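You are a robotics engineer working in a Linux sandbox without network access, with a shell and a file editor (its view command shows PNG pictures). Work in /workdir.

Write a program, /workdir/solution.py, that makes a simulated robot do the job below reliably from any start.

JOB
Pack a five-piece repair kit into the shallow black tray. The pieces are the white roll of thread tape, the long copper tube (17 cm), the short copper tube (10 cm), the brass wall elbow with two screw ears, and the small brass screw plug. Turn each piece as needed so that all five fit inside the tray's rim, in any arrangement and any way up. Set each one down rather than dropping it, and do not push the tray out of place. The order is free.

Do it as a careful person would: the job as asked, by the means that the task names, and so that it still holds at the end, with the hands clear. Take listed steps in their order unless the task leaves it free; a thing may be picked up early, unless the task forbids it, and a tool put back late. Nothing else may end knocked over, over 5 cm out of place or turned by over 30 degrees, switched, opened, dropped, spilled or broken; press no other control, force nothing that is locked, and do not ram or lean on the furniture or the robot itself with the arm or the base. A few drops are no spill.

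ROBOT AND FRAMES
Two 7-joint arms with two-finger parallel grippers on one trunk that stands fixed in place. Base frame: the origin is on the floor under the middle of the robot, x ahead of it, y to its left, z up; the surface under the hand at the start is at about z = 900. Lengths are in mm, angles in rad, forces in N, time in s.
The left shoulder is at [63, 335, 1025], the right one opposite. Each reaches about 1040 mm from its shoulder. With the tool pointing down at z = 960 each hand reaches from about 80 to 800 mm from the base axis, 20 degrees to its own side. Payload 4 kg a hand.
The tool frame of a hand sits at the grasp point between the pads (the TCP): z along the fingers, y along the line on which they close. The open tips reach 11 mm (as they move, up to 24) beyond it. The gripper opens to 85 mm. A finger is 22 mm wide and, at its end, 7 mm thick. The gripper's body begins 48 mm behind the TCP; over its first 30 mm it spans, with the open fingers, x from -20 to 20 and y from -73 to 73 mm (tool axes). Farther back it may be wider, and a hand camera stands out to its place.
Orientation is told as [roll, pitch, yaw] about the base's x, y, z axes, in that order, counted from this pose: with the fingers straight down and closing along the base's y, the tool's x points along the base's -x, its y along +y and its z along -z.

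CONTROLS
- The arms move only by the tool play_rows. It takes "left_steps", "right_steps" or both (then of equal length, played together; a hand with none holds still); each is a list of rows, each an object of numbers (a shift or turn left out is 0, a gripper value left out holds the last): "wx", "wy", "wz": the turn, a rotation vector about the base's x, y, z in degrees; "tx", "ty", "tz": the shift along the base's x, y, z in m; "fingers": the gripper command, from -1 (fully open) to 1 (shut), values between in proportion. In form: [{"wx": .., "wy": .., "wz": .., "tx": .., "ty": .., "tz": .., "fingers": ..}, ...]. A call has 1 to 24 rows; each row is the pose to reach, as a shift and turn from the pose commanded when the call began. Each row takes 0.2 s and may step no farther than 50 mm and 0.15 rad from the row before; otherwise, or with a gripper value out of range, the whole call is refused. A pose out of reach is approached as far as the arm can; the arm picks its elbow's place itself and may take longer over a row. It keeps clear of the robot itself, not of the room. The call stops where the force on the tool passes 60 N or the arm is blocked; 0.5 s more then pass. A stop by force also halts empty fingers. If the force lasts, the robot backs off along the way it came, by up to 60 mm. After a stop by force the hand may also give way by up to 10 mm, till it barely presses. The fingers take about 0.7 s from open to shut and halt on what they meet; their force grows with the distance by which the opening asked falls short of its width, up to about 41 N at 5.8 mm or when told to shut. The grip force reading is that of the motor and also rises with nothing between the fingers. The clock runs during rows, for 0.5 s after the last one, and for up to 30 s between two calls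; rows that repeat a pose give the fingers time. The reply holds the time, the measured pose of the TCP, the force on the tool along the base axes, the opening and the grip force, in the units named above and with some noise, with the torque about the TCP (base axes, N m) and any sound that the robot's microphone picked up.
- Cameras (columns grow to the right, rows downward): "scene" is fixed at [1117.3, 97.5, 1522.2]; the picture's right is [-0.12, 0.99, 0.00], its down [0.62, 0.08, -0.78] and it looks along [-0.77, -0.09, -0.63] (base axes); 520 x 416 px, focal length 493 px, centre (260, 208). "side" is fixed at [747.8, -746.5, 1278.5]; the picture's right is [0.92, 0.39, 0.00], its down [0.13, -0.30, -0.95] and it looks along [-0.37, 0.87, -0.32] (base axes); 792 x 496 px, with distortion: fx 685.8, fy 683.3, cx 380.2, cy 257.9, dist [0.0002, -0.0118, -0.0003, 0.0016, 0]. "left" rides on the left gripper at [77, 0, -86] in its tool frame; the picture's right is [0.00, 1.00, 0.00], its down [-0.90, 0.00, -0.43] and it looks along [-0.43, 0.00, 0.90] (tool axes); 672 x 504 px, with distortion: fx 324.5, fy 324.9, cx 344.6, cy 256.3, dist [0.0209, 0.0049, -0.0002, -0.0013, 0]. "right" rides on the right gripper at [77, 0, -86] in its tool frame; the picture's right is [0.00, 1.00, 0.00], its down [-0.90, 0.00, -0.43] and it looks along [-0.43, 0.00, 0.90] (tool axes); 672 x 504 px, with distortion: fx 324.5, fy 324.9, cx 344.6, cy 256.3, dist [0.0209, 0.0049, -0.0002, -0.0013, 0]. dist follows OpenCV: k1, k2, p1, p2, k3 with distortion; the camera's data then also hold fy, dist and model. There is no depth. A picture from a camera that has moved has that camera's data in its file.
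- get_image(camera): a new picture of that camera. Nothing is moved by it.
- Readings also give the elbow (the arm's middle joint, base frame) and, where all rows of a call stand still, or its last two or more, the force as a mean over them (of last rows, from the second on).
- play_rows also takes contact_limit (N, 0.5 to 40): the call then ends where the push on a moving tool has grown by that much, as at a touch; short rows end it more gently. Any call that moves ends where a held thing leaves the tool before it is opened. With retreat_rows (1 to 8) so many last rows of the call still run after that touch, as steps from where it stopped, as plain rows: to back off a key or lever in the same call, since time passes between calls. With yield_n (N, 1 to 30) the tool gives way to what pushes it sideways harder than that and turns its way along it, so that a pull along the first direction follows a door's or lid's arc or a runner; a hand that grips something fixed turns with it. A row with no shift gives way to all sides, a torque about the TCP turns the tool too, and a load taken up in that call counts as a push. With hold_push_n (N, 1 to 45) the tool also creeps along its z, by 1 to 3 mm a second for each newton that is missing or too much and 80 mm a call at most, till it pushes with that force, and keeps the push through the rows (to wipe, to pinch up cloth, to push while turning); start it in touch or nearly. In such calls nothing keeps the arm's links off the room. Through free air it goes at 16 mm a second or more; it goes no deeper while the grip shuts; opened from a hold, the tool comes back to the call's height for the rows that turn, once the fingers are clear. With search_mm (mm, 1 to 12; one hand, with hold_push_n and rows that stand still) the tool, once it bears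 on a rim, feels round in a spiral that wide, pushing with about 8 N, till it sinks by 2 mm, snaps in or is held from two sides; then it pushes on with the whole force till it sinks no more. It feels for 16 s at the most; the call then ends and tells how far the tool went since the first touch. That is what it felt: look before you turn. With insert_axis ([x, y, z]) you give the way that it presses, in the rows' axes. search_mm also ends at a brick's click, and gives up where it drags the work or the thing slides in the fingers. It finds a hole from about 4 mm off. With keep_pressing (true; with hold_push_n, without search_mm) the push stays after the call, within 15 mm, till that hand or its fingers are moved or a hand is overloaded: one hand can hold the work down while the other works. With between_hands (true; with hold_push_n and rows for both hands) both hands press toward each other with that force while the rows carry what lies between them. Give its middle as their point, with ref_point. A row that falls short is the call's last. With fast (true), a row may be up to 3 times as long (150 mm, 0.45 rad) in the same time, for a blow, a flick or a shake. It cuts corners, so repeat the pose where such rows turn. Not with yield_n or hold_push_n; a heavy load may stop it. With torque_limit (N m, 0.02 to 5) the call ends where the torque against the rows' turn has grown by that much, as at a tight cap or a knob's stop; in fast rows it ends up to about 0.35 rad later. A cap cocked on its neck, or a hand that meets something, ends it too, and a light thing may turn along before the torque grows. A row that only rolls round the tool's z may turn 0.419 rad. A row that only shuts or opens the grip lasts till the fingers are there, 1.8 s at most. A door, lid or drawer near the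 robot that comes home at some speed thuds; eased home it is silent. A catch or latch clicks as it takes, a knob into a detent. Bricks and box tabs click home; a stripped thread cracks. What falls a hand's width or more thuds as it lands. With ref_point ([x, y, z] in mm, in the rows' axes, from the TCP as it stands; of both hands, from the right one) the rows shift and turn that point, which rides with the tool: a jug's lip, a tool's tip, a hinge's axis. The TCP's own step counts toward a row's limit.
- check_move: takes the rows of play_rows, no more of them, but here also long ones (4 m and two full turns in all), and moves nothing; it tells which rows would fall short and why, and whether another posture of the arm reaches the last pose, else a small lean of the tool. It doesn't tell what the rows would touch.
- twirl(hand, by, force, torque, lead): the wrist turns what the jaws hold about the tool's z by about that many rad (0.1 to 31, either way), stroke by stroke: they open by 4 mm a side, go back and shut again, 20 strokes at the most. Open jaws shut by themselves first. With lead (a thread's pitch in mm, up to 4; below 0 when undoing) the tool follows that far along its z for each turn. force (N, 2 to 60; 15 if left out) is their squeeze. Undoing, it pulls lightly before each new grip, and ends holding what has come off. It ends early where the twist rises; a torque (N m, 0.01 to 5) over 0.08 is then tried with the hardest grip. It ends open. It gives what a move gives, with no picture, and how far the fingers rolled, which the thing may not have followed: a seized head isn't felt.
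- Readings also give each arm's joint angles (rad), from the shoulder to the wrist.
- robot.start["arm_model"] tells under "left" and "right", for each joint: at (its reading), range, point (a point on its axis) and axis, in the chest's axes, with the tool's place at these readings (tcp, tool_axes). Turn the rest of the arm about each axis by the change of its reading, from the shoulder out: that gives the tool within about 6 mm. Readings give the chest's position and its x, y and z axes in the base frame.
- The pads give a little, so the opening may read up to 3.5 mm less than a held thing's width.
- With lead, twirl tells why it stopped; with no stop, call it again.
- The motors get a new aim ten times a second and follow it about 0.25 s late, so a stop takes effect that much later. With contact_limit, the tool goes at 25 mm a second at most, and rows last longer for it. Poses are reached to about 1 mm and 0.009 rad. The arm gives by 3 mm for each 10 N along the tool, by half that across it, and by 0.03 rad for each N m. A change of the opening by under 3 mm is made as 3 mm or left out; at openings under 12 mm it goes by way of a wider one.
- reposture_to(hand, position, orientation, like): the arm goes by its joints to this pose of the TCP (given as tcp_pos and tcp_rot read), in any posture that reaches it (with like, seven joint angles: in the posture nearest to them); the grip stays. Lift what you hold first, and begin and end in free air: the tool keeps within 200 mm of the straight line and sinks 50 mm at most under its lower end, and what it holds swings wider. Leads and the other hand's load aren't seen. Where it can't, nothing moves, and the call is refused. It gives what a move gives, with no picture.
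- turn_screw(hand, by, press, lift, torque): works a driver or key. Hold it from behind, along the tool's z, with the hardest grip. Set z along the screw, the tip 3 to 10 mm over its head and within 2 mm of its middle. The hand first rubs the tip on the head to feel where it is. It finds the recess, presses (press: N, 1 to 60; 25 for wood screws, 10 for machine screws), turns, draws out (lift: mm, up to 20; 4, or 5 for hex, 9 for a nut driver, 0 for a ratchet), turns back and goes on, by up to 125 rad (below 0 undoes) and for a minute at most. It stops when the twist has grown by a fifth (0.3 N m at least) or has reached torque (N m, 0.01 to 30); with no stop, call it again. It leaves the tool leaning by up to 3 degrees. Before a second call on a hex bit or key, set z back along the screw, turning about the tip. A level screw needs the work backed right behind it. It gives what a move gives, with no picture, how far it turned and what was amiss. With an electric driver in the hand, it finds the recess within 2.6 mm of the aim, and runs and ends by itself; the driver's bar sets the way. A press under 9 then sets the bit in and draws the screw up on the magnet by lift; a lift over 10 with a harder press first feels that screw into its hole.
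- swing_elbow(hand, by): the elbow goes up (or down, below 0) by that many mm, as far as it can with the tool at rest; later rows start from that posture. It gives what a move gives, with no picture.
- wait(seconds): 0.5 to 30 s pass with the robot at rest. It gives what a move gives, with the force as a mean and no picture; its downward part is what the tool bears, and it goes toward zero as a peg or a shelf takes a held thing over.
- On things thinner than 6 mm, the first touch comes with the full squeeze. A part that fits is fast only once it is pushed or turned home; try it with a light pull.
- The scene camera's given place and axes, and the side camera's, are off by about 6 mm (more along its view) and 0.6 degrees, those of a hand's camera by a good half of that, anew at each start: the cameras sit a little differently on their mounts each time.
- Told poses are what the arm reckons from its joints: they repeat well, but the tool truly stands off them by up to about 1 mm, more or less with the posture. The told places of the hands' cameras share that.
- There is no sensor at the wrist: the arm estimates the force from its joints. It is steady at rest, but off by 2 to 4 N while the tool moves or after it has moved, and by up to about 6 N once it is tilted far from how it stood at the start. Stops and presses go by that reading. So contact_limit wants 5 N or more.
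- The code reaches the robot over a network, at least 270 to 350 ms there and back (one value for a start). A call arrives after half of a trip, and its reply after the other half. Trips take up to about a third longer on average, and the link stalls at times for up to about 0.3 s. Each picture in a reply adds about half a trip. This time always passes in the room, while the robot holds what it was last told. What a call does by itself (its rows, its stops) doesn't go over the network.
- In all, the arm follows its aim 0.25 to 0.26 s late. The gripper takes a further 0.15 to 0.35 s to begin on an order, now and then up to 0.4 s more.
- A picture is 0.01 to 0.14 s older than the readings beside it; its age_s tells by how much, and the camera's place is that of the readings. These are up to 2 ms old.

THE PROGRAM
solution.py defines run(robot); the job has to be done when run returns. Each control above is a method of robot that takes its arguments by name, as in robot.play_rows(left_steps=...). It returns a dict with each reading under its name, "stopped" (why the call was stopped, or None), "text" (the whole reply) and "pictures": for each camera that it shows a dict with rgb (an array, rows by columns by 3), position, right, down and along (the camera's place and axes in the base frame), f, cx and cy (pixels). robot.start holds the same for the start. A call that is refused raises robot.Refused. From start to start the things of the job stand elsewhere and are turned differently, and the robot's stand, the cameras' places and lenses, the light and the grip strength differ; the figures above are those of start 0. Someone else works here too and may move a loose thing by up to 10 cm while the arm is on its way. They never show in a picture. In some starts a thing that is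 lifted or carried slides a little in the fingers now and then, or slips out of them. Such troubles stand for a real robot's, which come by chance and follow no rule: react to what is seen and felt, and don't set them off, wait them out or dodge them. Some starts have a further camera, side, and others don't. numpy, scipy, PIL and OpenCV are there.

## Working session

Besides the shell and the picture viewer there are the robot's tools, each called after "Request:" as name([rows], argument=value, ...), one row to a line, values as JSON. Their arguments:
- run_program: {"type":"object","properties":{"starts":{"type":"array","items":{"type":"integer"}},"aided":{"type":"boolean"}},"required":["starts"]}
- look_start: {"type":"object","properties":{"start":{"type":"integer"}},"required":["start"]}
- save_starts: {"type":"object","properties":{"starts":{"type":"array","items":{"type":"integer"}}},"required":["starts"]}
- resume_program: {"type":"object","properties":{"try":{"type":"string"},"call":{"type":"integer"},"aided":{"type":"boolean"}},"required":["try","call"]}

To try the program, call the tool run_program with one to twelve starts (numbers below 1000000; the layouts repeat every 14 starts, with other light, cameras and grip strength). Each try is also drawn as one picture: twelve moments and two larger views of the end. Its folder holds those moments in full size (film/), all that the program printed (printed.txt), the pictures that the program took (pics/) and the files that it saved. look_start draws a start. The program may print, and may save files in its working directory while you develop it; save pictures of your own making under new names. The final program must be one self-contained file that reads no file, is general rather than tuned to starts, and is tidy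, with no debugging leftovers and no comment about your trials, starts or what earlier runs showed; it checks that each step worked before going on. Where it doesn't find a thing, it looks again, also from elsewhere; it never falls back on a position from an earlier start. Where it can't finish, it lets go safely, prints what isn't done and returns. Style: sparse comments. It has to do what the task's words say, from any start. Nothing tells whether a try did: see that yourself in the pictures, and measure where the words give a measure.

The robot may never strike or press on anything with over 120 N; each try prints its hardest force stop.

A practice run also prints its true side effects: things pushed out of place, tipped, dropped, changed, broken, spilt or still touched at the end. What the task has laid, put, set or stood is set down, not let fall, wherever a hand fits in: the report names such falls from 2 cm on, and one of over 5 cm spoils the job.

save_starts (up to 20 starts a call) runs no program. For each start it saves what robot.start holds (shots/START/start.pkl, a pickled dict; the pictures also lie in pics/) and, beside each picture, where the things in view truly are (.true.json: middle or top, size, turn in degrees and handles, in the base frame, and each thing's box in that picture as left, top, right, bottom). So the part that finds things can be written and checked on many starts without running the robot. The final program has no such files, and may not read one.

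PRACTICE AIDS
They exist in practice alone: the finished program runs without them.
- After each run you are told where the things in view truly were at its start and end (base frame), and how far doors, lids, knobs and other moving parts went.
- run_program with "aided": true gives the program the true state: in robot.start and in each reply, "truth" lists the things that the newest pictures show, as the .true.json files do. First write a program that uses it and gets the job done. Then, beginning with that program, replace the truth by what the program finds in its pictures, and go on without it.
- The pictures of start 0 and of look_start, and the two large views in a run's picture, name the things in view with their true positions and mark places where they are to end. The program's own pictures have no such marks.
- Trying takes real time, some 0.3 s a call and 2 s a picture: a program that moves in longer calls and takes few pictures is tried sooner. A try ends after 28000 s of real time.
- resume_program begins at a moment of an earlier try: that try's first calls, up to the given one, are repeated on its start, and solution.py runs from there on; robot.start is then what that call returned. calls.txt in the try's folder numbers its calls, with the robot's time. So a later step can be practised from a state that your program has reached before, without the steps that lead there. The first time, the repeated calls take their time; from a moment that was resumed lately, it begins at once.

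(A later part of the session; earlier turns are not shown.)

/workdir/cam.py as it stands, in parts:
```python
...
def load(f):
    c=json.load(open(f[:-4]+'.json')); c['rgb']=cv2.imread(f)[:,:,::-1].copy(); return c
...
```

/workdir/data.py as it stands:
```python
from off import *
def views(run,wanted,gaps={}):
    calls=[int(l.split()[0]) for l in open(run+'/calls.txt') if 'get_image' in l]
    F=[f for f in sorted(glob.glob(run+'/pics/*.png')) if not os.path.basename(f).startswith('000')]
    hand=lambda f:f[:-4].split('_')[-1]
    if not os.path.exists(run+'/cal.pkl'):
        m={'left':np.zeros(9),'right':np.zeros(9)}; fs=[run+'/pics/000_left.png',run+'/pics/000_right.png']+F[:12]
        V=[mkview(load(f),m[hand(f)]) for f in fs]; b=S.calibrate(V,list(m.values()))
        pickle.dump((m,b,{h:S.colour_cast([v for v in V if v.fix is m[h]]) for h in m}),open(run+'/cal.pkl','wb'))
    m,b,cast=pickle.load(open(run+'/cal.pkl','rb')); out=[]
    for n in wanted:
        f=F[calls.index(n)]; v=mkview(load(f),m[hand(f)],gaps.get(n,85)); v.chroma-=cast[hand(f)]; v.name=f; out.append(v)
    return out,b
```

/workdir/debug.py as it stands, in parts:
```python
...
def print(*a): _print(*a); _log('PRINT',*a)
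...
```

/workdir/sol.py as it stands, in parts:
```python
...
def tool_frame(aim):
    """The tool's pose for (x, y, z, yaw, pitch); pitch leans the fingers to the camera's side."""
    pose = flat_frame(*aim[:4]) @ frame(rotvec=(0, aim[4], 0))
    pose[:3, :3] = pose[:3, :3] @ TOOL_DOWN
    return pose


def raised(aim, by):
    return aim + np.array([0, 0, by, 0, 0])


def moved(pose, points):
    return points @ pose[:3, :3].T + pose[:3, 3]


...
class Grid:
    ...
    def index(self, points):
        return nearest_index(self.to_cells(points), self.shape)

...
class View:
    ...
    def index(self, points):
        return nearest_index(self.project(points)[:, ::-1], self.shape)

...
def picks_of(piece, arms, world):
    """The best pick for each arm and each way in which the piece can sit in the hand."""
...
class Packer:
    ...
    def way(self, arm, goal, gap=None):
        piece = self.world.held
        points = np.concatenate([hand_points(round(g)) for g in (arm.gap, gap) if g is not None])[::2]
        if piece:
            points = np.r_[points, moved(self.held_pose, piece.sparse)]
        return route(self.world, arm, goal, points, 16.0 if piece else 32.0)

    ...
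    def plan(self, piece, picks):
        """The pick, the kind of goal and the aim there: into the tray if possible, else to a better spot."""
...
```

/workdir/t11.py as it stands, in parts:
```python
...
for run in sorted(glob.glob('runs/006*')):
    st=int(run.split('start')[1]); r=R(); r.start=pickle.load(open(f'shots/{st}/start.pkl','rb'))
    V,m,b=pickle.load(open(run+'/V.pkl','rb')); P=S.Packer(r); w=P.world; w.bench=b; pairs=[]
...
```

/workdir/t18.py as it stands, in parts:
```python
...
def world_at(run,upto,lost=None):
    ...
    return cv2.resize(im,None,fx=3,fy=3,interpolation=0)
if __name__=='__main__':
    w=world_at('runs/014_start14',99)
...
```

View /workdir/pics/m1.png

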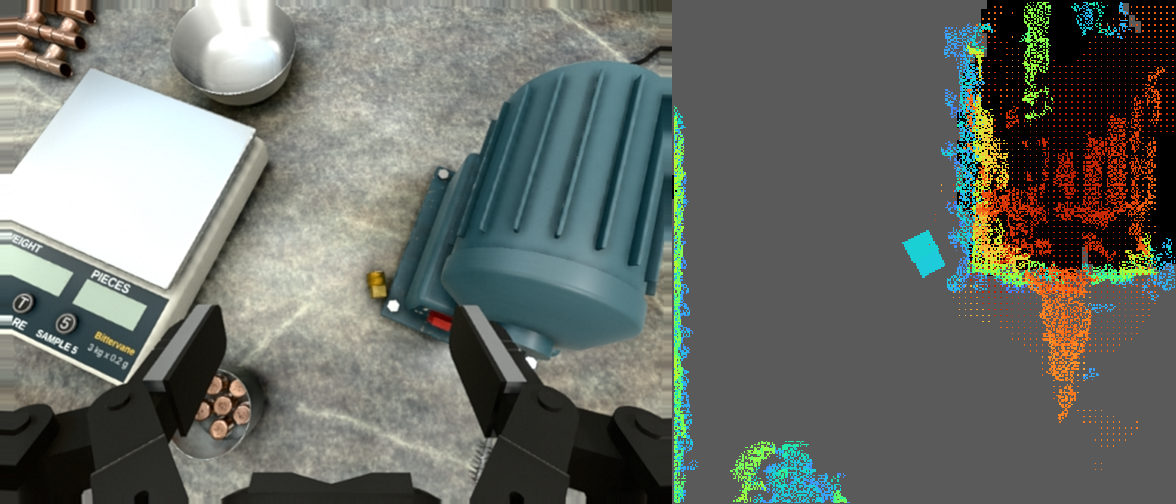

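```bash
cd /workdir && cat > t26.py <<'E'
from t18 import *
RUNS={0:'016_start28',1:'017_start43',2:'017_start44',3:'017_start45',4:'014_start18',5:'016_start33',6:'017_start48',7:'017_start49',8:'014_start22',9:'014_start23',10:'016_start38',11:'017_start53',12:'013_start12',13:'013_start13'}
def survey_world(st):
    f=f'runs/{RUNS[st]}/w0.pkl'
    if not os.path.exists(f) or 'fresh' in sys.argv: pickle.dump(world_at('runs/'+RUNS[st],0),open(f,'wb'))
    return pickle.load(open(f,'rb'))
class FakeArm(S.Arm):
    now=None; g=85.0
    aim=property(lambda s:s.now if s.now is not None else np.array([500,200*s.side,1000,s.side*2.5,0.3])); gap=property(lambda s:s.g)
S.Arm=FakeArm
if __name__=='__main__':
  for st in RUNS:
    w=survey_world(st)
    class R: Refused=RuntimeError; start=pickle.load(open(f'shots/{st}/start.pkl','rb'))
    P=S.Packer(R()); P.world=w; P.pieces=sorted(w.pieces,key=lambda p:list(S.SLOTS).index(p.name)); out=[]
    for p in P.pieces:
        try: pick,g,aim=P.plan(p,S.picks_of(p,P.arms,w))
        except S.Setback as e: out.append(str(e)); continue
        arm=pick.arm; arm.now=pick.aim; arm.g=pick.grip.width; w.held=p; P.held_pose=np.linalg.inv(S.tool_frame(pick.aim))@p.pose
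        aims=P.way(arm,S.raised(aim,36)); h=[S.moved(S.tool_frame(a)@P.held_pose,p.corners)[:,2].min()-w.bench for a in aims]
        out.append(f"{p.name[:5]} {'' if g==P.slot_goal else 'RELAY '}m{pick.merit:.0f} p{pick.aim[4]:.2f} n{len(aims)} h{h[0]:.0f}/{max(h):.0f}"); arm.now=None; w.held=None
        p.pose=S.tool_frame(aim)@P.held_pose; p.set_down=True
    print(st,' | '.join(out))
E
time python3 t26.py
```

```text
0 tape m21 p0.00 n13 h32/40 | elbow m21 p0.15 n29 h32/40 | plug m18 p0.30 n32 h60/74 | short m20 p0.00 n30 h32/40 | long  m19 p0.00 n31 h32/46
1 tape m21 p0.00 n11 h35/40 | elbow m22 p0.00 n23 h32/40 | plug m23 p0.00 n9 h32/40 | short m20 p0.00 n37 h32/40 | long  m18 p0.00 n32 h32/46
2 tape m21 p0.00 n11 h32/40 | elbow m22 p0.00 n23 h32/40 | plug m22 p0.00 n19 h32/40 | short m19 p0.00 n25 h32/40 | long  m19 p0.00 n19 h32/50
3 tape m21 p0.00 n15 h32/40 | elbow m22 p0.00 n29 h32/40 | plug m22 p0.00 n25 h32/49 | short m19 p0.00 n31 h32/40 | long  m19 p0.00 n30 h38/52
4 tape m21 p0.00 n26 h32/40 | elbow m19 p0.30 n30 h32/40 | plug m23 p0.00 n15 h32/43 | short m20 p0.00 n33 h32/40 | long  m19 p0.00 n17 h32/52Traceback (most recent call last):
  File "/workdir/t26.py", line 17, in <module>
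    try: pick,g,aim=P.plan(p,S.picks_of(p,P.arms,w))
                             ~~~~~~~~~~^^^^^^^^^^^^
  File "/workdir/sol.py", line 1060, in picks_of
    relief, best = Relief(world, piece.pose[:3, 3], piece), {}
                                 ~~~~~~~~~~^^^^^^^
TypeError: 'NoneType' object is not subscriptable

real	2m2.493s
user	2m19.909s
sys	0m2.885s
```

```bash
cd /workdir; ls; wc -l src/*; cat build.sh
```

```text
build.sh
cam.py
data.py
debug.py
lg.sh
mont.py
off.py
pics
replay.py
runs
shots
sol.py
solution.py
src
start0
t1.py
t10.py
t11.py
t12.py
t13.py
t14.py
t15.py
t16.py
t17.py
t18.py
t19.py
t2.py
t20.py
t21.py
t22.py
t23.py
t24.py
t25.py
t26.py
t3.py
t4.py
t5.py
t6.py
t7.py
t8.py
t9.py
tab.py
tp.py
v1.py
v2.py
v3.py
v4.py
v5.py
xlib.py
  105 src/a_head.py
  219 src/b_view.py
  312 src/c_things.py
  198 src/d_world.py
  154 src/e_arm.py
  215 src/f_plan.py
  371 src/g_job.py
 1574 total
#!/bin/bash
cd /workdir; cat src/*.py > solution.py; [ "$1" = final ] || cat debug.py >> solution.py; python3 -c "import solution"
```

```bash
cd /workdir; cat src/a_head.py src/b_view.py
```

```text
"""Pack the five pieces of the repair kit into the black tray.

Lengths are in mm, angles in rad. Poses of things are 4 x 4 matrices in the base frame.
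"""
import functools
import itertools
from dataclasses import dataclass

import cv2
import numpy as np
from scipy.ndimage import binary_fill_holes
from scipy.optimize import least_squares, minimize
from scipy.spatial import ConvexHull, cKDTree
from scipy.spatial.transform import Rotation

NOMINAL_BENCH = 900.0
TOOL_DOWN = np.diag([-1.0, 1.0, -1.0])
CAMERA, SIGHT = np.array([77.0, 0.0, -86.0]), np.array([-0.43, 0.0, 0.9])


class Setback(Exception):
    """A step didn't work out."""


# ---------------------------------------------------------------- geometry

def frame(position=(0, 0, 0), rotvec=(0, 0, 0)):
    pose = np.eye(4)
    pose[:3, :3] = cv2.Rodrigues(np.array(rotvec, float))[0]
    pose[:3, 3] = position
    return pose


def flat_frame(x, y, z, yaw):
    return frame((x, y, z), (0, 0, yaw))


def tool_frame(aim):
    """The tool's pose for (x, y, z, yaw, pitch); pitch leans the fingers to the camera's side."""
    pose = flat_frame(*aim[:4]) @ frame(rotvec=(0, aim[4], 0))
    pose[:3, :3] = pose[:3, :3] @ TOOL_DOWN
    return pose


def raised(aim, by):
    return aim + np.array([0, 0, by, 0, 0])


def moved(pose, points):
    return points @ pose[:3, :3].T + pose[:3, 3]


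def heading(vector):
    return np.arctan2(vector[1], vector[0])


def wrapped(angle, period=2 * np.pi):
    return (angle + period / 2) % period - period / 2


def box(xs, ys, zs):
    return np.array(list(itertools.product(xs, ys, zs)), float)


def ring(radius, z, sides=24, phase=0.0):
    angles = phase + np.arange(sides) * 2 * np.pi / sides
    return np.c_[radius * np.cos(angles), radius * np.sin(angles), np.full(sides, z)]


def prism(radius, z0, z1, sides=24, phase=0.0):
    return np.r_[ring(radius, z0, sides, phase), ring(radius, z1, sides, phase)]


def skin(parts, spacing):
    """Points spread over the surfaces of convex parts."""
    points = []
    for part in parts:
        for a, b, c in part[ConvexHull(part).simplices]:
            n = int(np.linalg.norm([b - a, c - a, c - b], axis=1).max() / spacing) + 1
            i, j = np.triu_indices(n + 1)
            points.append(a + np.outer(i, b - a) / n + np.outer(j - i, c - a) / n)
    points = np.concatenate(points)
    return points[np.unique(np.round(points / spacing * 1.5), axis=0, return_index=True)[1]]


def tip_depth(gap):
    """How far the fingertips reach beyond the TCP."""
    return np.sqrt(57.5 ** 2 - (gap / 2 - 5.5) ** 2) - 33.0


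def finger_parts(gap):
    y, tip = gap / 2, tip_depth(gap)
    parts = [box((-11, 11), (y, y + 7), (tip - 38, tip)),
             box((-11, 11), (y, y + 13), (tip - 44, tip - 6)),
             np.r_[box((-14, 14), (y, y + 13), [tip - 39]), box((-14, 14), (y, y + 32), [tip - 47])],
             np.r_[box((-19, 19), (y, y + 32), [tip - 47]), box((-20, 20), (2, 66 + y / 6), (-80, -98))]]
    return parts + [part * (1, -1, 1) for part in parts] + [box((-20, 20), (-38, 38), (-100, -49))]


@functools.lru_cache(None)
def hand_points(gap):
    wrist = [prism(40, -330, -98, 12), box((-56, -35), (-19, 19), (-126, -84)),
             box((35, 102), (-16, 16), (-126, -80)), box((30, 80), (-50, 50), (-180, -124))]
    fingers = finger_parts(gap)
    return np.r_[skin(fingers[:2] + fingers[4:6], 4.0), skin(fingers, 9.0), np.concatenate(fingers), skin(wrist, 18.0)]


# ---------------------------------------------------------------- pictures

class Grid:
    """A level raster; its rows run along x and its columns along y."""

    def __init__(self, low, high, cell):
        self.low, self.cell = np.array(low, float), cell
        self.shape = tuple(np.ceil((np.array(high) - self.low) / cell).astype(int))

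    def to_world(self, cells):
        return self.low + np.asarray(cells) * self.cell

    def to_cells(self, points):
        return (points[..., :2] - self.low) / self.cell

    def index(self, points):
        return nearest_index(self.to_cells(points), self.shape)

    def paint(self, image, points, value):
        fill_hull(image, self.to_cells(points)[:, ::-1], float(value))


def nearest_index(cells, shape):
    return tuple(np.clip(cells[..., k] + 0.5, 0, shape[k] - 1).astype(int) for k in (0, 1))


WORK_AREA = ((160, -800), (1100, 800))


class View:
    """A hand camera's picture, freed of distortion.

    fix is shared by all views of one arm: the arm's offset (3), the camera's shift (3) and turn (3).
    slack is this view's own shift and turn.
    """

    def __init__(self, picture, tool, gap, fix):
        self.told_tool, self.gap, self.fix, self.slack = tool, gap, fix, np.zeros(6)
        self.told = np.eye(4)
        self.told[:3] = np.array([picture[k] for k in ('right', 'down', 'along', 'position')]).T
        self.lens = np.array([[picture['f'], 0, picture['cx']],
                              [0, picture.get('fy', picture['f']), picture['cy']], [0, 0, 1]])
        dist = np.array(picture.get('dist', np.zeros(5)), float)
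        self.shape = picture['rgb'].shape[:2]
        maps = cv2.initUndistortRectifyMap(self.lens, dist, None, self.lens, self.shape[::-1], cv2.CV_32FC1)
        self.rgb = cv2.remap(picture['rgb'], *maps, cv2.INTER_CUBIC, borderMode=cv2.BORDER_REPLICATE)
        self.gray = cv2.cvtColor(self.rgb, cv2.COLOR_RGB2GRAY).astype(np.float32)
        self.soft = cv2.GaussianBlur(self.gray, (0, 0), 0.7)
        self.chroma = -np.diff(np.log(cv2.GaussianBlur(self.rgb.astype(np.float32), (0, 0), 0.7) + 10), axis=2)
        self.place()
        self.level = np.percentile(self.soft[self.clear], 80)

    def corrected(self, fix, slack):
        tool = frame(fix[:3]) @ self.told_tool @ frame(slack[:3], slack[3:])
        return tool, tool @ np.linalg.inv(self.told_tool) @ self.told @ frame(fix[3:6], fix[6:])

    def place(self):
        """Take over the corrections and mask the fingers."""
        self.tool, self.pose = self.corrected(self.fix, self.slack)
        self.matrix = self.lens @ np.linalg.inv(self.pose)[:3]
        hand = self.silhouette([moved(self.tool, part) for part in finger_parts(self.gap)])
        self.clear = cv2.dilate(hand, disc(3)) == 0
        self.clear[:4] = self.clear[-4:] = self.clear[:, :4] = self.clear[:, -4:] = False

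    def project(self, points):
        pixels = moved(self.matrix, points)
        return pixels[:, :2] / np.maximum(pixels[:, 2:], 10.0)

    def rays(self, pixels):
        return np.c_[pixels, np.ones(len(pixels))] @ np.linalg.inv(self.lens).T

    def index(self, points):
        return nearest_index(self.project(points)[:, ::-1], self.shape)

    def distance(self, points):
        return np.linalg.norm(points - self.pose[:3, 3], axis=-1)

    def silhouette(self, parts):
        mask = np.zeros(self.shape, np.uint8)
        for part in parts:
            fill_hull(mask, self.project(part), 1)
        return mask

    def from_above(self, image, grid, z, border=0):
        """The image as it falls on the level z."""
        cells = np.array([[0, grid.cell, grid.low[0]], [grid.cell, 0, grid.low[1]], [0, 0, z], [0, 0, 1]])
        return cv2.warpPerspective(image, self.matrix @ cells, grid.shape[::-1], borderValue=border,
                                   flags=cv2.INTER_LINEAR | cv2.WARP_INVERSE_MAP)

    def covers(self, grid, z):
        return self.from_above(self.clear.view(np.uint8), grid, z) > 0

    def texture(self, grid, z):
        """Fine detail on the level z, and where that is in sight."""
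        image = self.from_above(self.soft, grid, z)
        detail = cv2.GaussianBlur(image, (0, 0), 0.7) - cv2.GaussianBlur(image, (0, 0), 2.5)
        return detail, cv2.erode(self.covers(grid, z).astype(np.uint8), disc(4)) > 0


def colour_cast(views):
    """The bench's chroma (log R/G, log G/B) in these views of one camera."""
    grid = Grid(*WORK_AREA, 8.0)
    return np.median(np.concatenate([view.from_above(view.chroma, grid, NOMINAL_BENCH)[view.covers(grid, NOMINAL_BENCH)]
                                     for view in views]), axis=0)


def disc(radius):
    return cv2.getStructuringElement(cv2.MORPH_ELLIPSE, (2 * radius + 1, 2 * radius + 1))


def fill_hull(image, pixels, value):
    corners = np.round(np.clip(pixels, -20000, 20000) * 16).astype(np.int32)
    cv2.fillConvexPoly(image, cv2.convexHull(corners), value, shift=4)


def hit_level(camera, rays, z):
    rays = rays @ camera[:3, :3].T
    return camera[:3, 3] + rays * ((z - camera[2, 3]) / rays[:, 2:])


def match_texture(a, b, reach, half=14):
    """Cells of two (detail, in sight) rasters that show the same spots."""
    both = cv2.erode((a[1] & b[1]).astype(np.uint8), np.ones((2 * half + 1,) * 2), borderValue=0)
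    edge = half + reach
    both[:edge] = both[-edge - 1:] = both[:, :edge] = both[:, -edge - 1:] = 0
    found = []
    for r, c in np.argwhere(both[::20, ::20]) * 20:
        fit = cv2.matchTemplate(b[0][r - edge:r + edge + 1, c - edge:c + edge + 1],
                                a[0][r - half:r + half + 1, c - half:c + half + 1], cv2.TM_CCOEFF_NORMED)
        i, j = np.unravel_index(fit.argmax(), fit.shape)
        if fit[i, j] < 0.6 or not (0 < i < 2 * reach and 0 < j < 2 * reach):
            continue
        slope = np.array([fit[i + 1, j] - fit[i - 1, j], fit[i, j + 1] - fit[i, j - 1]]) / 2
        twist = (fit[i + 1, j + 1] + fit[i - 1, j - 1] - fit[i + 1, j - 1] - fit[i - 1, j + 1]) / 4
        curve = np.array([[2 * fit[i, j] - fit[i + 1, j] - fit[i - 1, j], -twist],
                          [-twist, 2 * fit[i, j] - fit[i, j + 1] - fit[i, j - 1]]])
        if np.linalg.eigvalsh(curve)[0] > 0.08:
            found.append([(r, c), (r + i - reach, c + j - reach) + np.linalg.solve(curve, slope)])
    return np.array(found).reshape(-1, 2, 2)


def calibrate(views, fixes):
    """Correct the arms and cameras until all views agree on the bench. Returns its height."""
    grid = Grid(*WORK_AREA, 1.25)
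    arm_of = [next(k for k, fix in enumerate(fixes) if fix is view.fix) for view in views]
    spread = np.r_[np.tile([1.5, 1.5, 0.5, 3, 3, 3, 0.006, 0.006, 0.006], len(fixes)),
                   np.tile([0.4, 0.4, 0.4, 0.001, 0.001, 0.001], len(views)), 1.5]

    def unpack(x):
        x = x * spread
        return x[:9 * len(fixes)].reshape(-1, 9), x[9 * len(fixes):-1].reshape(-1, 6), NOMINAL_BENCH + x[-1]

    def misfit(x):
        fix, slack, level = unpack(x)
        ends = np.empty((len(rays), 2))
        for view, arm, own, rows in zip(views, arm_of, slack, rows_of):
            ends[rows] = hit_level(view.corrected(fix[arm], own)[1], rays[rows], level)[:, :2]
        gaps = (ends[::2] - ends[1::2]).ravel() / tolerance
        return np.r_[np.sign(gaps) * np.sqrt(np.log1p(gaps ** 2)), x]

    state, bench = np.zeros(len(spread)), NOMINAL_BENCH
    for reach, tolerance in ((16, 2.0), (4, 0.5)):
        textures = [view.texture(grid, bench) for view in views]
        rays, source = [], []
        for pair in itertools.combinations(range(len(views)), 2):
            spots = grid.to_world(match_texture(textures[pair[0]], textures[pair[1]], reach))
            if len(spots) >= 8:
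                spots = np.dstack([spots, np.full((len(spots), 2), bench)])[::len(spots) // 60 + 1]
                rays.append(np.hstack([views[k].rays(views[k].project(spots[:, n])) for n, k in enumerate(pair)]))
                source += pair * len(spots)
        if not rays:
            break
        rays = np.concatenate(rays).reshape(-1, 3)
        rows_of = [np.flatnonzero(np.array(source) == k) for k in range(len(views))]
        state = least_squares(misfit, state, max_nfev=15, ftol=1e-4).x
        fix, slack, bench = unpack(state)
        for shared, new in zip(fixes, fix):
            shared[:] = new
        for view, own in zip(views, slack):
            view.slack = own
            view.place()
    return bench


def stereo_points(a, b):
    """Surface points seen in two views that were taken side by side."""
    if (b.pose[:3, 3] - a.pose[:3, 3]) @ a.pose[:3, 0] < 0:
        a, b = b, a
    base = b.pose[:3, 3] - a.pose[:3, 3]
    right = base / np.linalg.norm(base)
    down = np.cross(a.pose[:3, 2], right)
    down /= np.linalg.norm(down)
    axes = np.array([right, down, np.cross(right, down)])
    span = 144
    lens = a.lens + np.array([[0, 0, span], [0, 0, 0], [0, 0, 0]])
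    size = (a.shape[1] + span, a.shape[0])
    details, masks = [], []
    for view in (a, b):
        warp = lens @ axes @ view.pose[:3, :3] @ np.linalg.inv(view.lens)
        image = cv2.warpPerspective(np.sqrt(view.gray), warp, size, borderMode=cv2.BORDER_REPLICATE)
        details.append(cv2.GaussianBlur(image, (0, 0), 0.7) - cv2.GaussianBlur(image, (0, 0), 3))
        masks.append(cv2.warpPerspective(view.clear.astype(np.uint8), warp, size, flags=cv2.INTER_NEAREST))
    matcher = cv2.StereoSGBM_create(0, span, 5, 200, 2000, disp12MaxDiff=1, uniquenessRatio=10,
                                    speckleWindowSize=60, speckleRange=1, mode=cv2.STEREO_SGBM_MODE_HH4)
    shift = matcher.compute(*[np.clip(128 + 60 * d, 0, 255).astype(np.uint8) for d in details]) / np.float32(16)
    rows, columns = np.indices(shift.shape, np.float32)
    other, in_sight = [cv2.remap(image, columns - shift, rows, cv2.INTER_LINEAR) for image in (details[1], masks[1])]
    left, right = [cv2.Sobel(d, cv2.CV_32F, 1, 0, scale=1 / 8) for d in (details[0], other)]
    agreement = cv2.blur(left * right, (7, 7)) / (cv2.blur(left ** 2 + right ** 2, (7, 7)) / 2 + 1e-4)
    good = (shift > 4) & (masks[0] > 0) & (in_sight > 0) & (agreement > 0.6)
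    finer = cv2.blur((left + right) * (other - details[0]), (7, 7)) / (cv2.blur((left + right) ** 2, (7, 7)) / 2 + 1e-4)
    shift += np.clip(finer, -0.5, 0.5)
    patches = np.where(good, shift * 16, -16).astype(np.int16)
    cv2.filterSpeckles(patches, -16, 120, 16)
    good = patches > 0
    rays = np.c_[columns[good], rows[good], np.ones(good.sum())] @ np.linalg.inv(lens).T
    return a.pose[:3, 3] + rays @ axes * (lens[0, 0] * np.linalg.norm(base) / shift[good])[:, None]
```

```bash
cd /workdir; cat src/c_things.py
```

```text
# ---------------------------------------------------------------- the pieces and the tray

SLIDE = (0, 1, 5)
FREE = (0, 1, 2, 3, 4, 5)


def ramp(values, low, high):
    return np.clip((values - low) / (high - low), 0, 1)


def climb(score, pose, freedoms, step, size, rounds=2):
    """Raise score(pose) by those shifts (0-2) and turns (3-5) that freedoms names."""
    def varied(x):
        change = np.zeros(6)
        change[list(freedoms)] = x
        new = frame(pose[:3, 3] + change[:3], change[3:] / size)
        new[:3, :3] = new[:3, :3] @ pose[:3, :3]
        return new

    best = np.zeros(len(freedoms))
    for k in range(rounds):
        simplex = np.r_[[best], best + np.eye(len(best)) * step * (-0.5) ** k]
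        best = minimize(lambda x: -score(varied(x)), best, method='Nelder-Mead',
                        options=dict(initial_simplex=simplex, xatol=step / 25, fatol=np.inf)).x
    return varied(best)


def template_peaks(image, grid, templates, count, apart):
    """The best (x, y, yaw) for templates, given as {yaw: kernel}."""
    responses = np.array([cv2.filter2D(image, -1, kernel, borderType=cv2.BORDER_CONSTANT)
                          for kernel in templates.values()])
    best, peaks = responses.max(axis=0), []
    while len(peaks) < count and best.max() > 0:
        row, column = np.unravel_index(best.argmax(), best.shape)
        peaks.append((*grid.to_world((row, column)), list(templates)[responses[:, row, column].argmax()]))
        cv2.circle(best, (int(column), int(row)), int(apart / grid.cell), 0, -1)
    return peaks


def bar_template(length, width, yaw, border, cell):
    """Responds with 1 to a rectangle that has an empty border."""
    half = int((np.hypot(length, width) / 2 + 1.5 * border) / cell)
    x, y = np.mgrid[-half:half + 1, -half:half + 1] * cell
    outside = np.maximum(np.abs(x * np.cos(yaw) + y * np.sin(yaw)) - length / 2,
                         np.abs(y * np.cos(yaw) - x * np.sin(yaw)) - width / 2)
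    inner, outer = (outside < 0) & (outside > -2 * border), (outside >= 0) & (outside < border)
    return (inner / inner.sum() - outer / outer.sum()).astype(np.float32)


def mosaic(views, images, grid, z):
    weights = [view.covers(grid, z) for view in views]
    total = sum(view.from_above(image, grid, z) * weight for view, image, weight in zip(views, images, weights))
    return (total / np.maximum(sum(weights), 1)).astype(np.float32)


class Piece:
    """A rigid piece made of convex parts. Its origin is its centre of mass.

    pose is where it was last known to be; found tells that it is still believed to be there,
    and seen that it has been looked at since it was last let go.
    """
    grip_offsets = (0,)
    beyond_ends = ()

    def __init__(self, name, parts, centre=(0, 0, 0)):
        self.name = name
        self.parts = [part - centre for part in parts]
        self.corners = np.concatenate(self.parts)
        self.points = np.r_[self.corners, skin(self.parts, 2.0)]
        self.sparse = np.r_[self.corners, skin(self.parts, 4.0)]
        self.size = np.linalg.norm(self.corners, axis=1).max()
        self.rests = [np.eye(4)]
        self.pose, self.found, self.seen, self.leans = None, False, False, False
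        self.set_down, self.tries = False, 0

    def height_of_origin(self, pose):
        return -(self.corners @ pose[2, :3]).min()

    def laid(self, rest, x, y, yaw, support):
        return flat_frame(x, y, support + self.height_of_origin(rest), yaw) @ rest

    def parts_at(self, pose):
        return [moved(pose, part) for part in self.parts]

    def draw(self, view, pose, corner, shape):
        mask = np.zeros(shape, np.uint8)
        for part in self.parts_at(pose):
            fill_hull(mask, view.project(part) - corner, 1)
        return mask


class Evidence:
    """What some views show round a piece's likely pose; the pixels of other pieces don't count."""

    def __init__(self, piece, views, pose, others=()):
        self.piece, self.windows = piece, []
        points, ranked = moved(pose, piece.sparse), []
        for view in views:
            taken = view.silhouette([part for other in others for part in other.parts_at(other.pose)])
            counts = view.clear & (cv2.dilate(taken, disc(2)) == 0)
            share, scale = counts[view.index(points)].mean(), view.lens[0, 0] / view.distance(pose[:3, 3])
            if share > 0.2 and scale > 0.5:
                ranked.append((share, scale, counts, view))
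        ranked = sorted(ranked, key=lambda entry: -entry[0] ** 3 * entry[1])[:4]
        self.in_sight, self.scale = ranked[0][:2] if ranked else (0.0, 0.0)
        for _, scale, counts, view in ranked:
            rows, columns = view.index(points)
            corner = np.maximum(np.array([columns.min(), rows.min()]) - int(30 * scale), 0)
            window = np.s_[corner[1]:rows.max() + int(30 * scale), corner[0]:columns.max() + int(30 * scale)]
            counts = counts[window].astype(np.float32)
            self.windows.append((view, corner, piece.colour(view, window, pose).astype(np.float32) * counts, counts, scale))

    def overlap(self, pose, border=None):
        """Intersection over union of outline and colour, within border mm of the outline."""
        common = union = 1e-6
        for view, corner, match, counts, scale in self.windows:
            mask = self.piece.draw(view, pose, corner, match.shape)
            near = None if border is None else cv2.dilate(mask, disc(int(border * scale)))
            both = masked_sum(match, mask)
            common += both
            union += masked_sum(counts, mask) + masked_sum(match, near) - both
        return common / union if union > 20 else 0.0

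    def quality(self, pose):
        """The overlap, less the colour found where the piece has to have ended."""
        surplus = [np.mean([sample(match, view.project(moved(pose, end)) - corner).mean()
                            for view, corner, match, *_ in self.windows] or [0]) for end in self.piece.beyond_ends]
        return self.overlap(pose, border=8) - 0.5 * max(surplus, default=0)

    def coverage(self, pose):
        """The share of the outline that has the piece's colour."""
        masks = [(self.piece.draw(view, pose, corner, match.shape), match, counts)
                 for view, corner, match, counts, _ in self.windows]
        return sum(masked_sum(match, mask) for mask, match, _ in masks) \
            / (sum(masked_sum(counts, mask) for mask, _, counts in masks) + 1)

    def fit(self, pose, freedoms=SLIDE, step=3.0, rounds=2):
        def agreement(candidate):
            masks = [self.piece.draw(view, candidate, corner, match.shape) for view, corner, match, *_ in self.windows]
            return sum(masked_sum(gain, mask) for gain, mask in zip(gains, masks))

        gains = [2 * match - counts for _, _, match, counts, _ in self.windows]
        return climb(agreement, pose, freedoms, step, self.piece.size, rounds)


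def masked_sum(image, mask):
    return float(image.sum()) if mask is None else cv2.mean(image, mask)[0] * cv2.countNonZero(mask)


class Tube(Piece):
    grip_offsets = (0, -25, 25)

    def __init__(self, name, length):
        super().__init__(name, [prism(8, -length / 2, length / 2, 16)[:, [2, 0, 1]]])
        self.length = length
        self.beyond_ends = [box(side * (length / 2 + np.arange(10, 26, 4)), (-3, 0, 3), [0]) for side in (-1, 1)]

    @staticmethod
    def colour(view, window=np.s_[:], pose=None):
        red, yellow = np.moveaxis(view.chroma[window], 2, 0)
        match = ramp(red - 0.3 * np.sqrt(np.maximum(yellow, 0.04)), -0.015, 0.03) \
            * ramp(yellow + 0.1 * red, -0.04, 0.0) * ramp(red, 0.7, 0.55)
        brightest = cv2.dilate(view.soft[window] * (match > 0.5), np.ones((31, 31)))
        shine = view.soft[window] / np.maximum(brightest, 0.7 * view.level)
        match = (match * ramp(shine, 0.14, 0.21)).astype(np.float32)
        return np.maximum(match, cv2.morphologyEx(match, cv2.MORPH_CLOSE, disc(4)) * ramp(shine, 0.7, 0.9))

    def guesses(self, views, grid, bench):
        templates = {yaw: bar_template(self.length, 16, yaw, 8, grid.cell) for yaw in np.arange(36) * np.pi / 36}
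        image = mosaic(views, [self.colour(view) for view in views], grid, bench + 10)
        return template_peaks(image, grid, templates, 4, 20)


class Brass(Piece):
    def __init__(self, name, parts, centre, width):
        super().__init__(name, parts, centre)
        self.width = width
        self.rests = resting_poses(self.corners)

    @staticmethod
    def colour(view, window=np.s_[:], pose=None):
        red, yellow = np.moveaxis(view.chroma[window], 2, 0)
        match = ramp(yellow * np.minimum(view.soft[window] / view.level, 1), 0.07, 0.15) \
            * ramp(0.3 * np.sqrt(np.abs(yellow)) - red, -0.03, 0.01)
        return np.maximum(match, binary_fill_holes(match > 0.5) & (match <= 0.5))

    def guesses(self, views, grid, bench):
        templates = {0.0: bar_template(self.width, self.width, 0, self.width / 2, grid.cell)}
        image = mosaic(views, [self.colour(view) for view in views], grid, bench + 14)
        return template_peaks(image, grid, templates, 4, 20)


def resting_poses(points):
    """The turns that lay a body stably on a face of its hull; the first leaves it upright."""
    hull = ConvexHull(points)
    downs = [np.array([0.0, 0.0, -1.0])]
    for face in hull.equations[np.argsort(-hull.equations[:, 3])]:
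        down = face[:3]
        below_centre = -face[3] * down
        stable = (hull.equations[:, :3] @ below_centre + hull.equations[:, 3]).max() < 0.01
        if stable and max(down @ known for known in downs) < np.cos(0.45):
            downs.append(down)
    return [frame(rotvec=Rotation.align_vectors([(0, 0, -1)], [down])[0].as_rotvec()) for down in downs]


class Tape(Piece):
    """Seen by its white upper face."""

    def __init__(self, name):
        super().__init__(name, [prism(26.3, -7.5, 7.5, 32)])
        self.circles = ring(25, 7.5, 48), ring(11.5, 7.5), ring(18, 7.5)

    def draw(self, view, pose, corner, shape):
        mask = np.zeros(shape, np.uint8)
        for circle, value in zip(self.circles, (1, 0)):
            fill_hull(mask, view.project(moved(pose, circle)) - corner, value)
        return mask

    def colour(self, view, window, pose):
        levels = sample(view.soft * view.clear, view.project(moved(pose, self.circles[2])))
        shaded, white, lit = np.maximum(np.percentile(levels, (15, 70, 90)), 1.0)
        low, high = max(shaded, 0.78 * white), min(lit, 1.12 * white)
        return ramp(view.soft[window], 0.85 * low, 0.95 * low) * ramp(view.soft[window], 1.15 * high, 1.05 * high) \
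            * ramp(np.abs(view.chroma[window]).max(axis=2), 0.2, 0.12)

    def guesses(self, views, grid, bench):
        radius = np.hypot(*np.mgrid[-16:17, -16:17]) * grid.cell
        zones = (radius > 14) & (radius < 23), radius < 9, (radius > 27) & (radius < 32)
        image = mosaic(views, [view.soft for view in views], grid, bench + 16)
        face, hole, around = [cv2.filter2D(image, -1, (zone / zone.sum()).astype(np.float32)) for zone in zones]
        darkest = cv2.erode(cv2.blur(image, (2, 2)), zones[0].astype(np.uint8))
        response = np.minimum(face - hole, face - around) - 0.5 * (face - darkest) + 20
        return template_peaks(response, grid, {0.0: np.ones((1, 1))}, 4, 20)


def sample(image, pixels):
    return cv2.remap(image, pixels[None].astype(np.float32), None, cv2.INTER_LINEAR)[0]


def make_pieces():
    ears = np.r_[prism(7.6, 0, 3.5, 16) + (22, 0, 0), prism(7.6, 0, 3.5, 16) - (22, 0, 0)]
    boss = np.r_[ring(10, 1), ring(13.5, 25)]
    socket = prism(9.7, 0, 26, 16)[:, [0, 2, 1]] + (0, 0, 11.5)
    hexagon = prism(16, 25, 31.5, 6, np.pi / 2)
    elbow = Brass('elbow', [ears, boss, socket, hexagon], (0, 2.5, 14), 36)
    plug = Brass('plug', [prism(9.5, 0, 14), box((-6.5, 6.5), (-6.5, 6.5), (14, 26))], (0, 0, 11.4), 20)
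    return [Tube('long tube', 170), Tube('short tube', 100), Tape('tape'), elbow, plug]


class Tray:
    """Its origin is the middle of its underside, with x along the long side."""
    INNER, LIP, OUTER = np.array([95.0, 57.5]), np.array([97.9, 60.4]), np.array([102.0, 64.5])
    FLOOR, RIM = 4.0, 22.0

    def __init__(self):
        self.pose, self.found = None, False
        along = [np.arange(-half + 10, half - 9, 3.0) for half in self.LIP]
        self.lip = np.array([(u, side * self.LIP[1], self.RIM) for side in (-1, 1) for u in along[0]]
                            + [(side * self.LIP[0], v, self.RIM) for side in (-1, 1) for v in along[1]])
        self.outward = np.c_[np.trunc(self.lip[:, :2] / self.LIP), np.zeros(len(self.lip))]

    def beyond_wall(self, points):
        """How far points lie outside the floor's edge."""
        corner = np.abs(moved(np.linalg.inv(self.pose), np.atleast_2d(points))[:, :2]) - (self.INNER - 4)
        return np.linalg.norm(np.maximum(corner, 0), axis=1) + np.minimum(corner.max(axis=1), 0) - 4

    def steps(self, view, pose, offsets):
        """Per lip point: the rises in brightness between probes that lie offsets outside it, and if they show."""
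        pixels = view.project(moved(pose, np.concatenate([self.lip + self.outward * k for k in offsets])))
        levels = np.log(sample(view.soft, pixels).reshape(len(offsets), -1) + 8)
        in_sight = sample(view.clear.view(np.uint8), pixels).reshape(len(offsets), -1).all(axis=0)
        return np.tanh(2.5 * np.diff(levels, axis=0)) * in_sight, in_sight

    def fit(self, views, pose, reach):
        """The pose refined within reach, the contrast of its rim and the share of that in sight."""
        def rim_contrast(candidate, probes=(-0.9, 0.9, 3.2, 5.0)):
            lip, top, outer = np.hstack([self.steps(view, candidate, probes)[0] for view in views])
            return np.sum(lip - np.abs(top) + 0.5 * outer + np.maximum(np.minimum(lip, outer), 0))

        def rough_contrast(candidate):
            return rim_contrast(candidate, (-1.3, 2, 2, 5.4))

        def lip_contrast(candidate):
            return sum(self.steps(view, candidate, (-0.7, 0.7))[0].sum() for view in views)

        def sharpened(start):
            for axis in np.eye(3)[:2]:
                start = max((start @ frame(axis * shift) for shift in np.arange(-4, 4.1, 0.8)), key=rim_contrast)
            return climb(rim_contrast, start, SLIDE, 0.6, 100.0, rounds=1)

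        shares = np.array([self.steps(view, pose, (0,))[1].mean() for view in views])
        offsets = np.array([np.linalg.norm(view.pose[:2, 3] - pose[:2, 3]) for view in views])
        best = np.argsort(offsets / 500 - shares)[:4]
        views = [views[k] for k in best]
        if reach:
            shifts = np.arange(-reach, reach + 1, 2.0)
            starts = sorted((pose @ flat_frame(u, v, 0, turn * reach / 300)
                             for u in shifts for v in shifts for turn in (-1, 0, 1)), key=rough_contrast)[-3:]
            starts = [pose] + [climb(rough_contrast, start, SLIDE, 1.0, 100.0) for start in starts]
            pose = max(map(sharpened, starts), key=rim_contrast)
        near = moved(pose, self.lip)
        pose = climb(lambda p: lip_contrast(p) - 2 * np.mean((moved(p, self.lip) - near) ** 2), pose, SLIDE, 0.6, 100.0)
        return pose, rough_contrast(pose) / max(shares[best].sum() * len(self.lip), 30), shares.max()

    def guesses(self, views, bench):
        grid = Grid(*WORK_AREA, 4.0)
        darkness = [ramp(view.soft / view.level, 0.65, 0.35) for view in views]
        templates = {yaw: bar_template(*2 * self.OUTER, yaw, 14, grid.cell) for yaw in np.arange(60) * np.pi / 60}
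        peaks = template_peaks(mosaic(views, darkness, grid, bench + 18), grid, templates, 4, 25)
        return [flat_frame(x, y, bench, yaw) for x, y, yaw in peaks]
```

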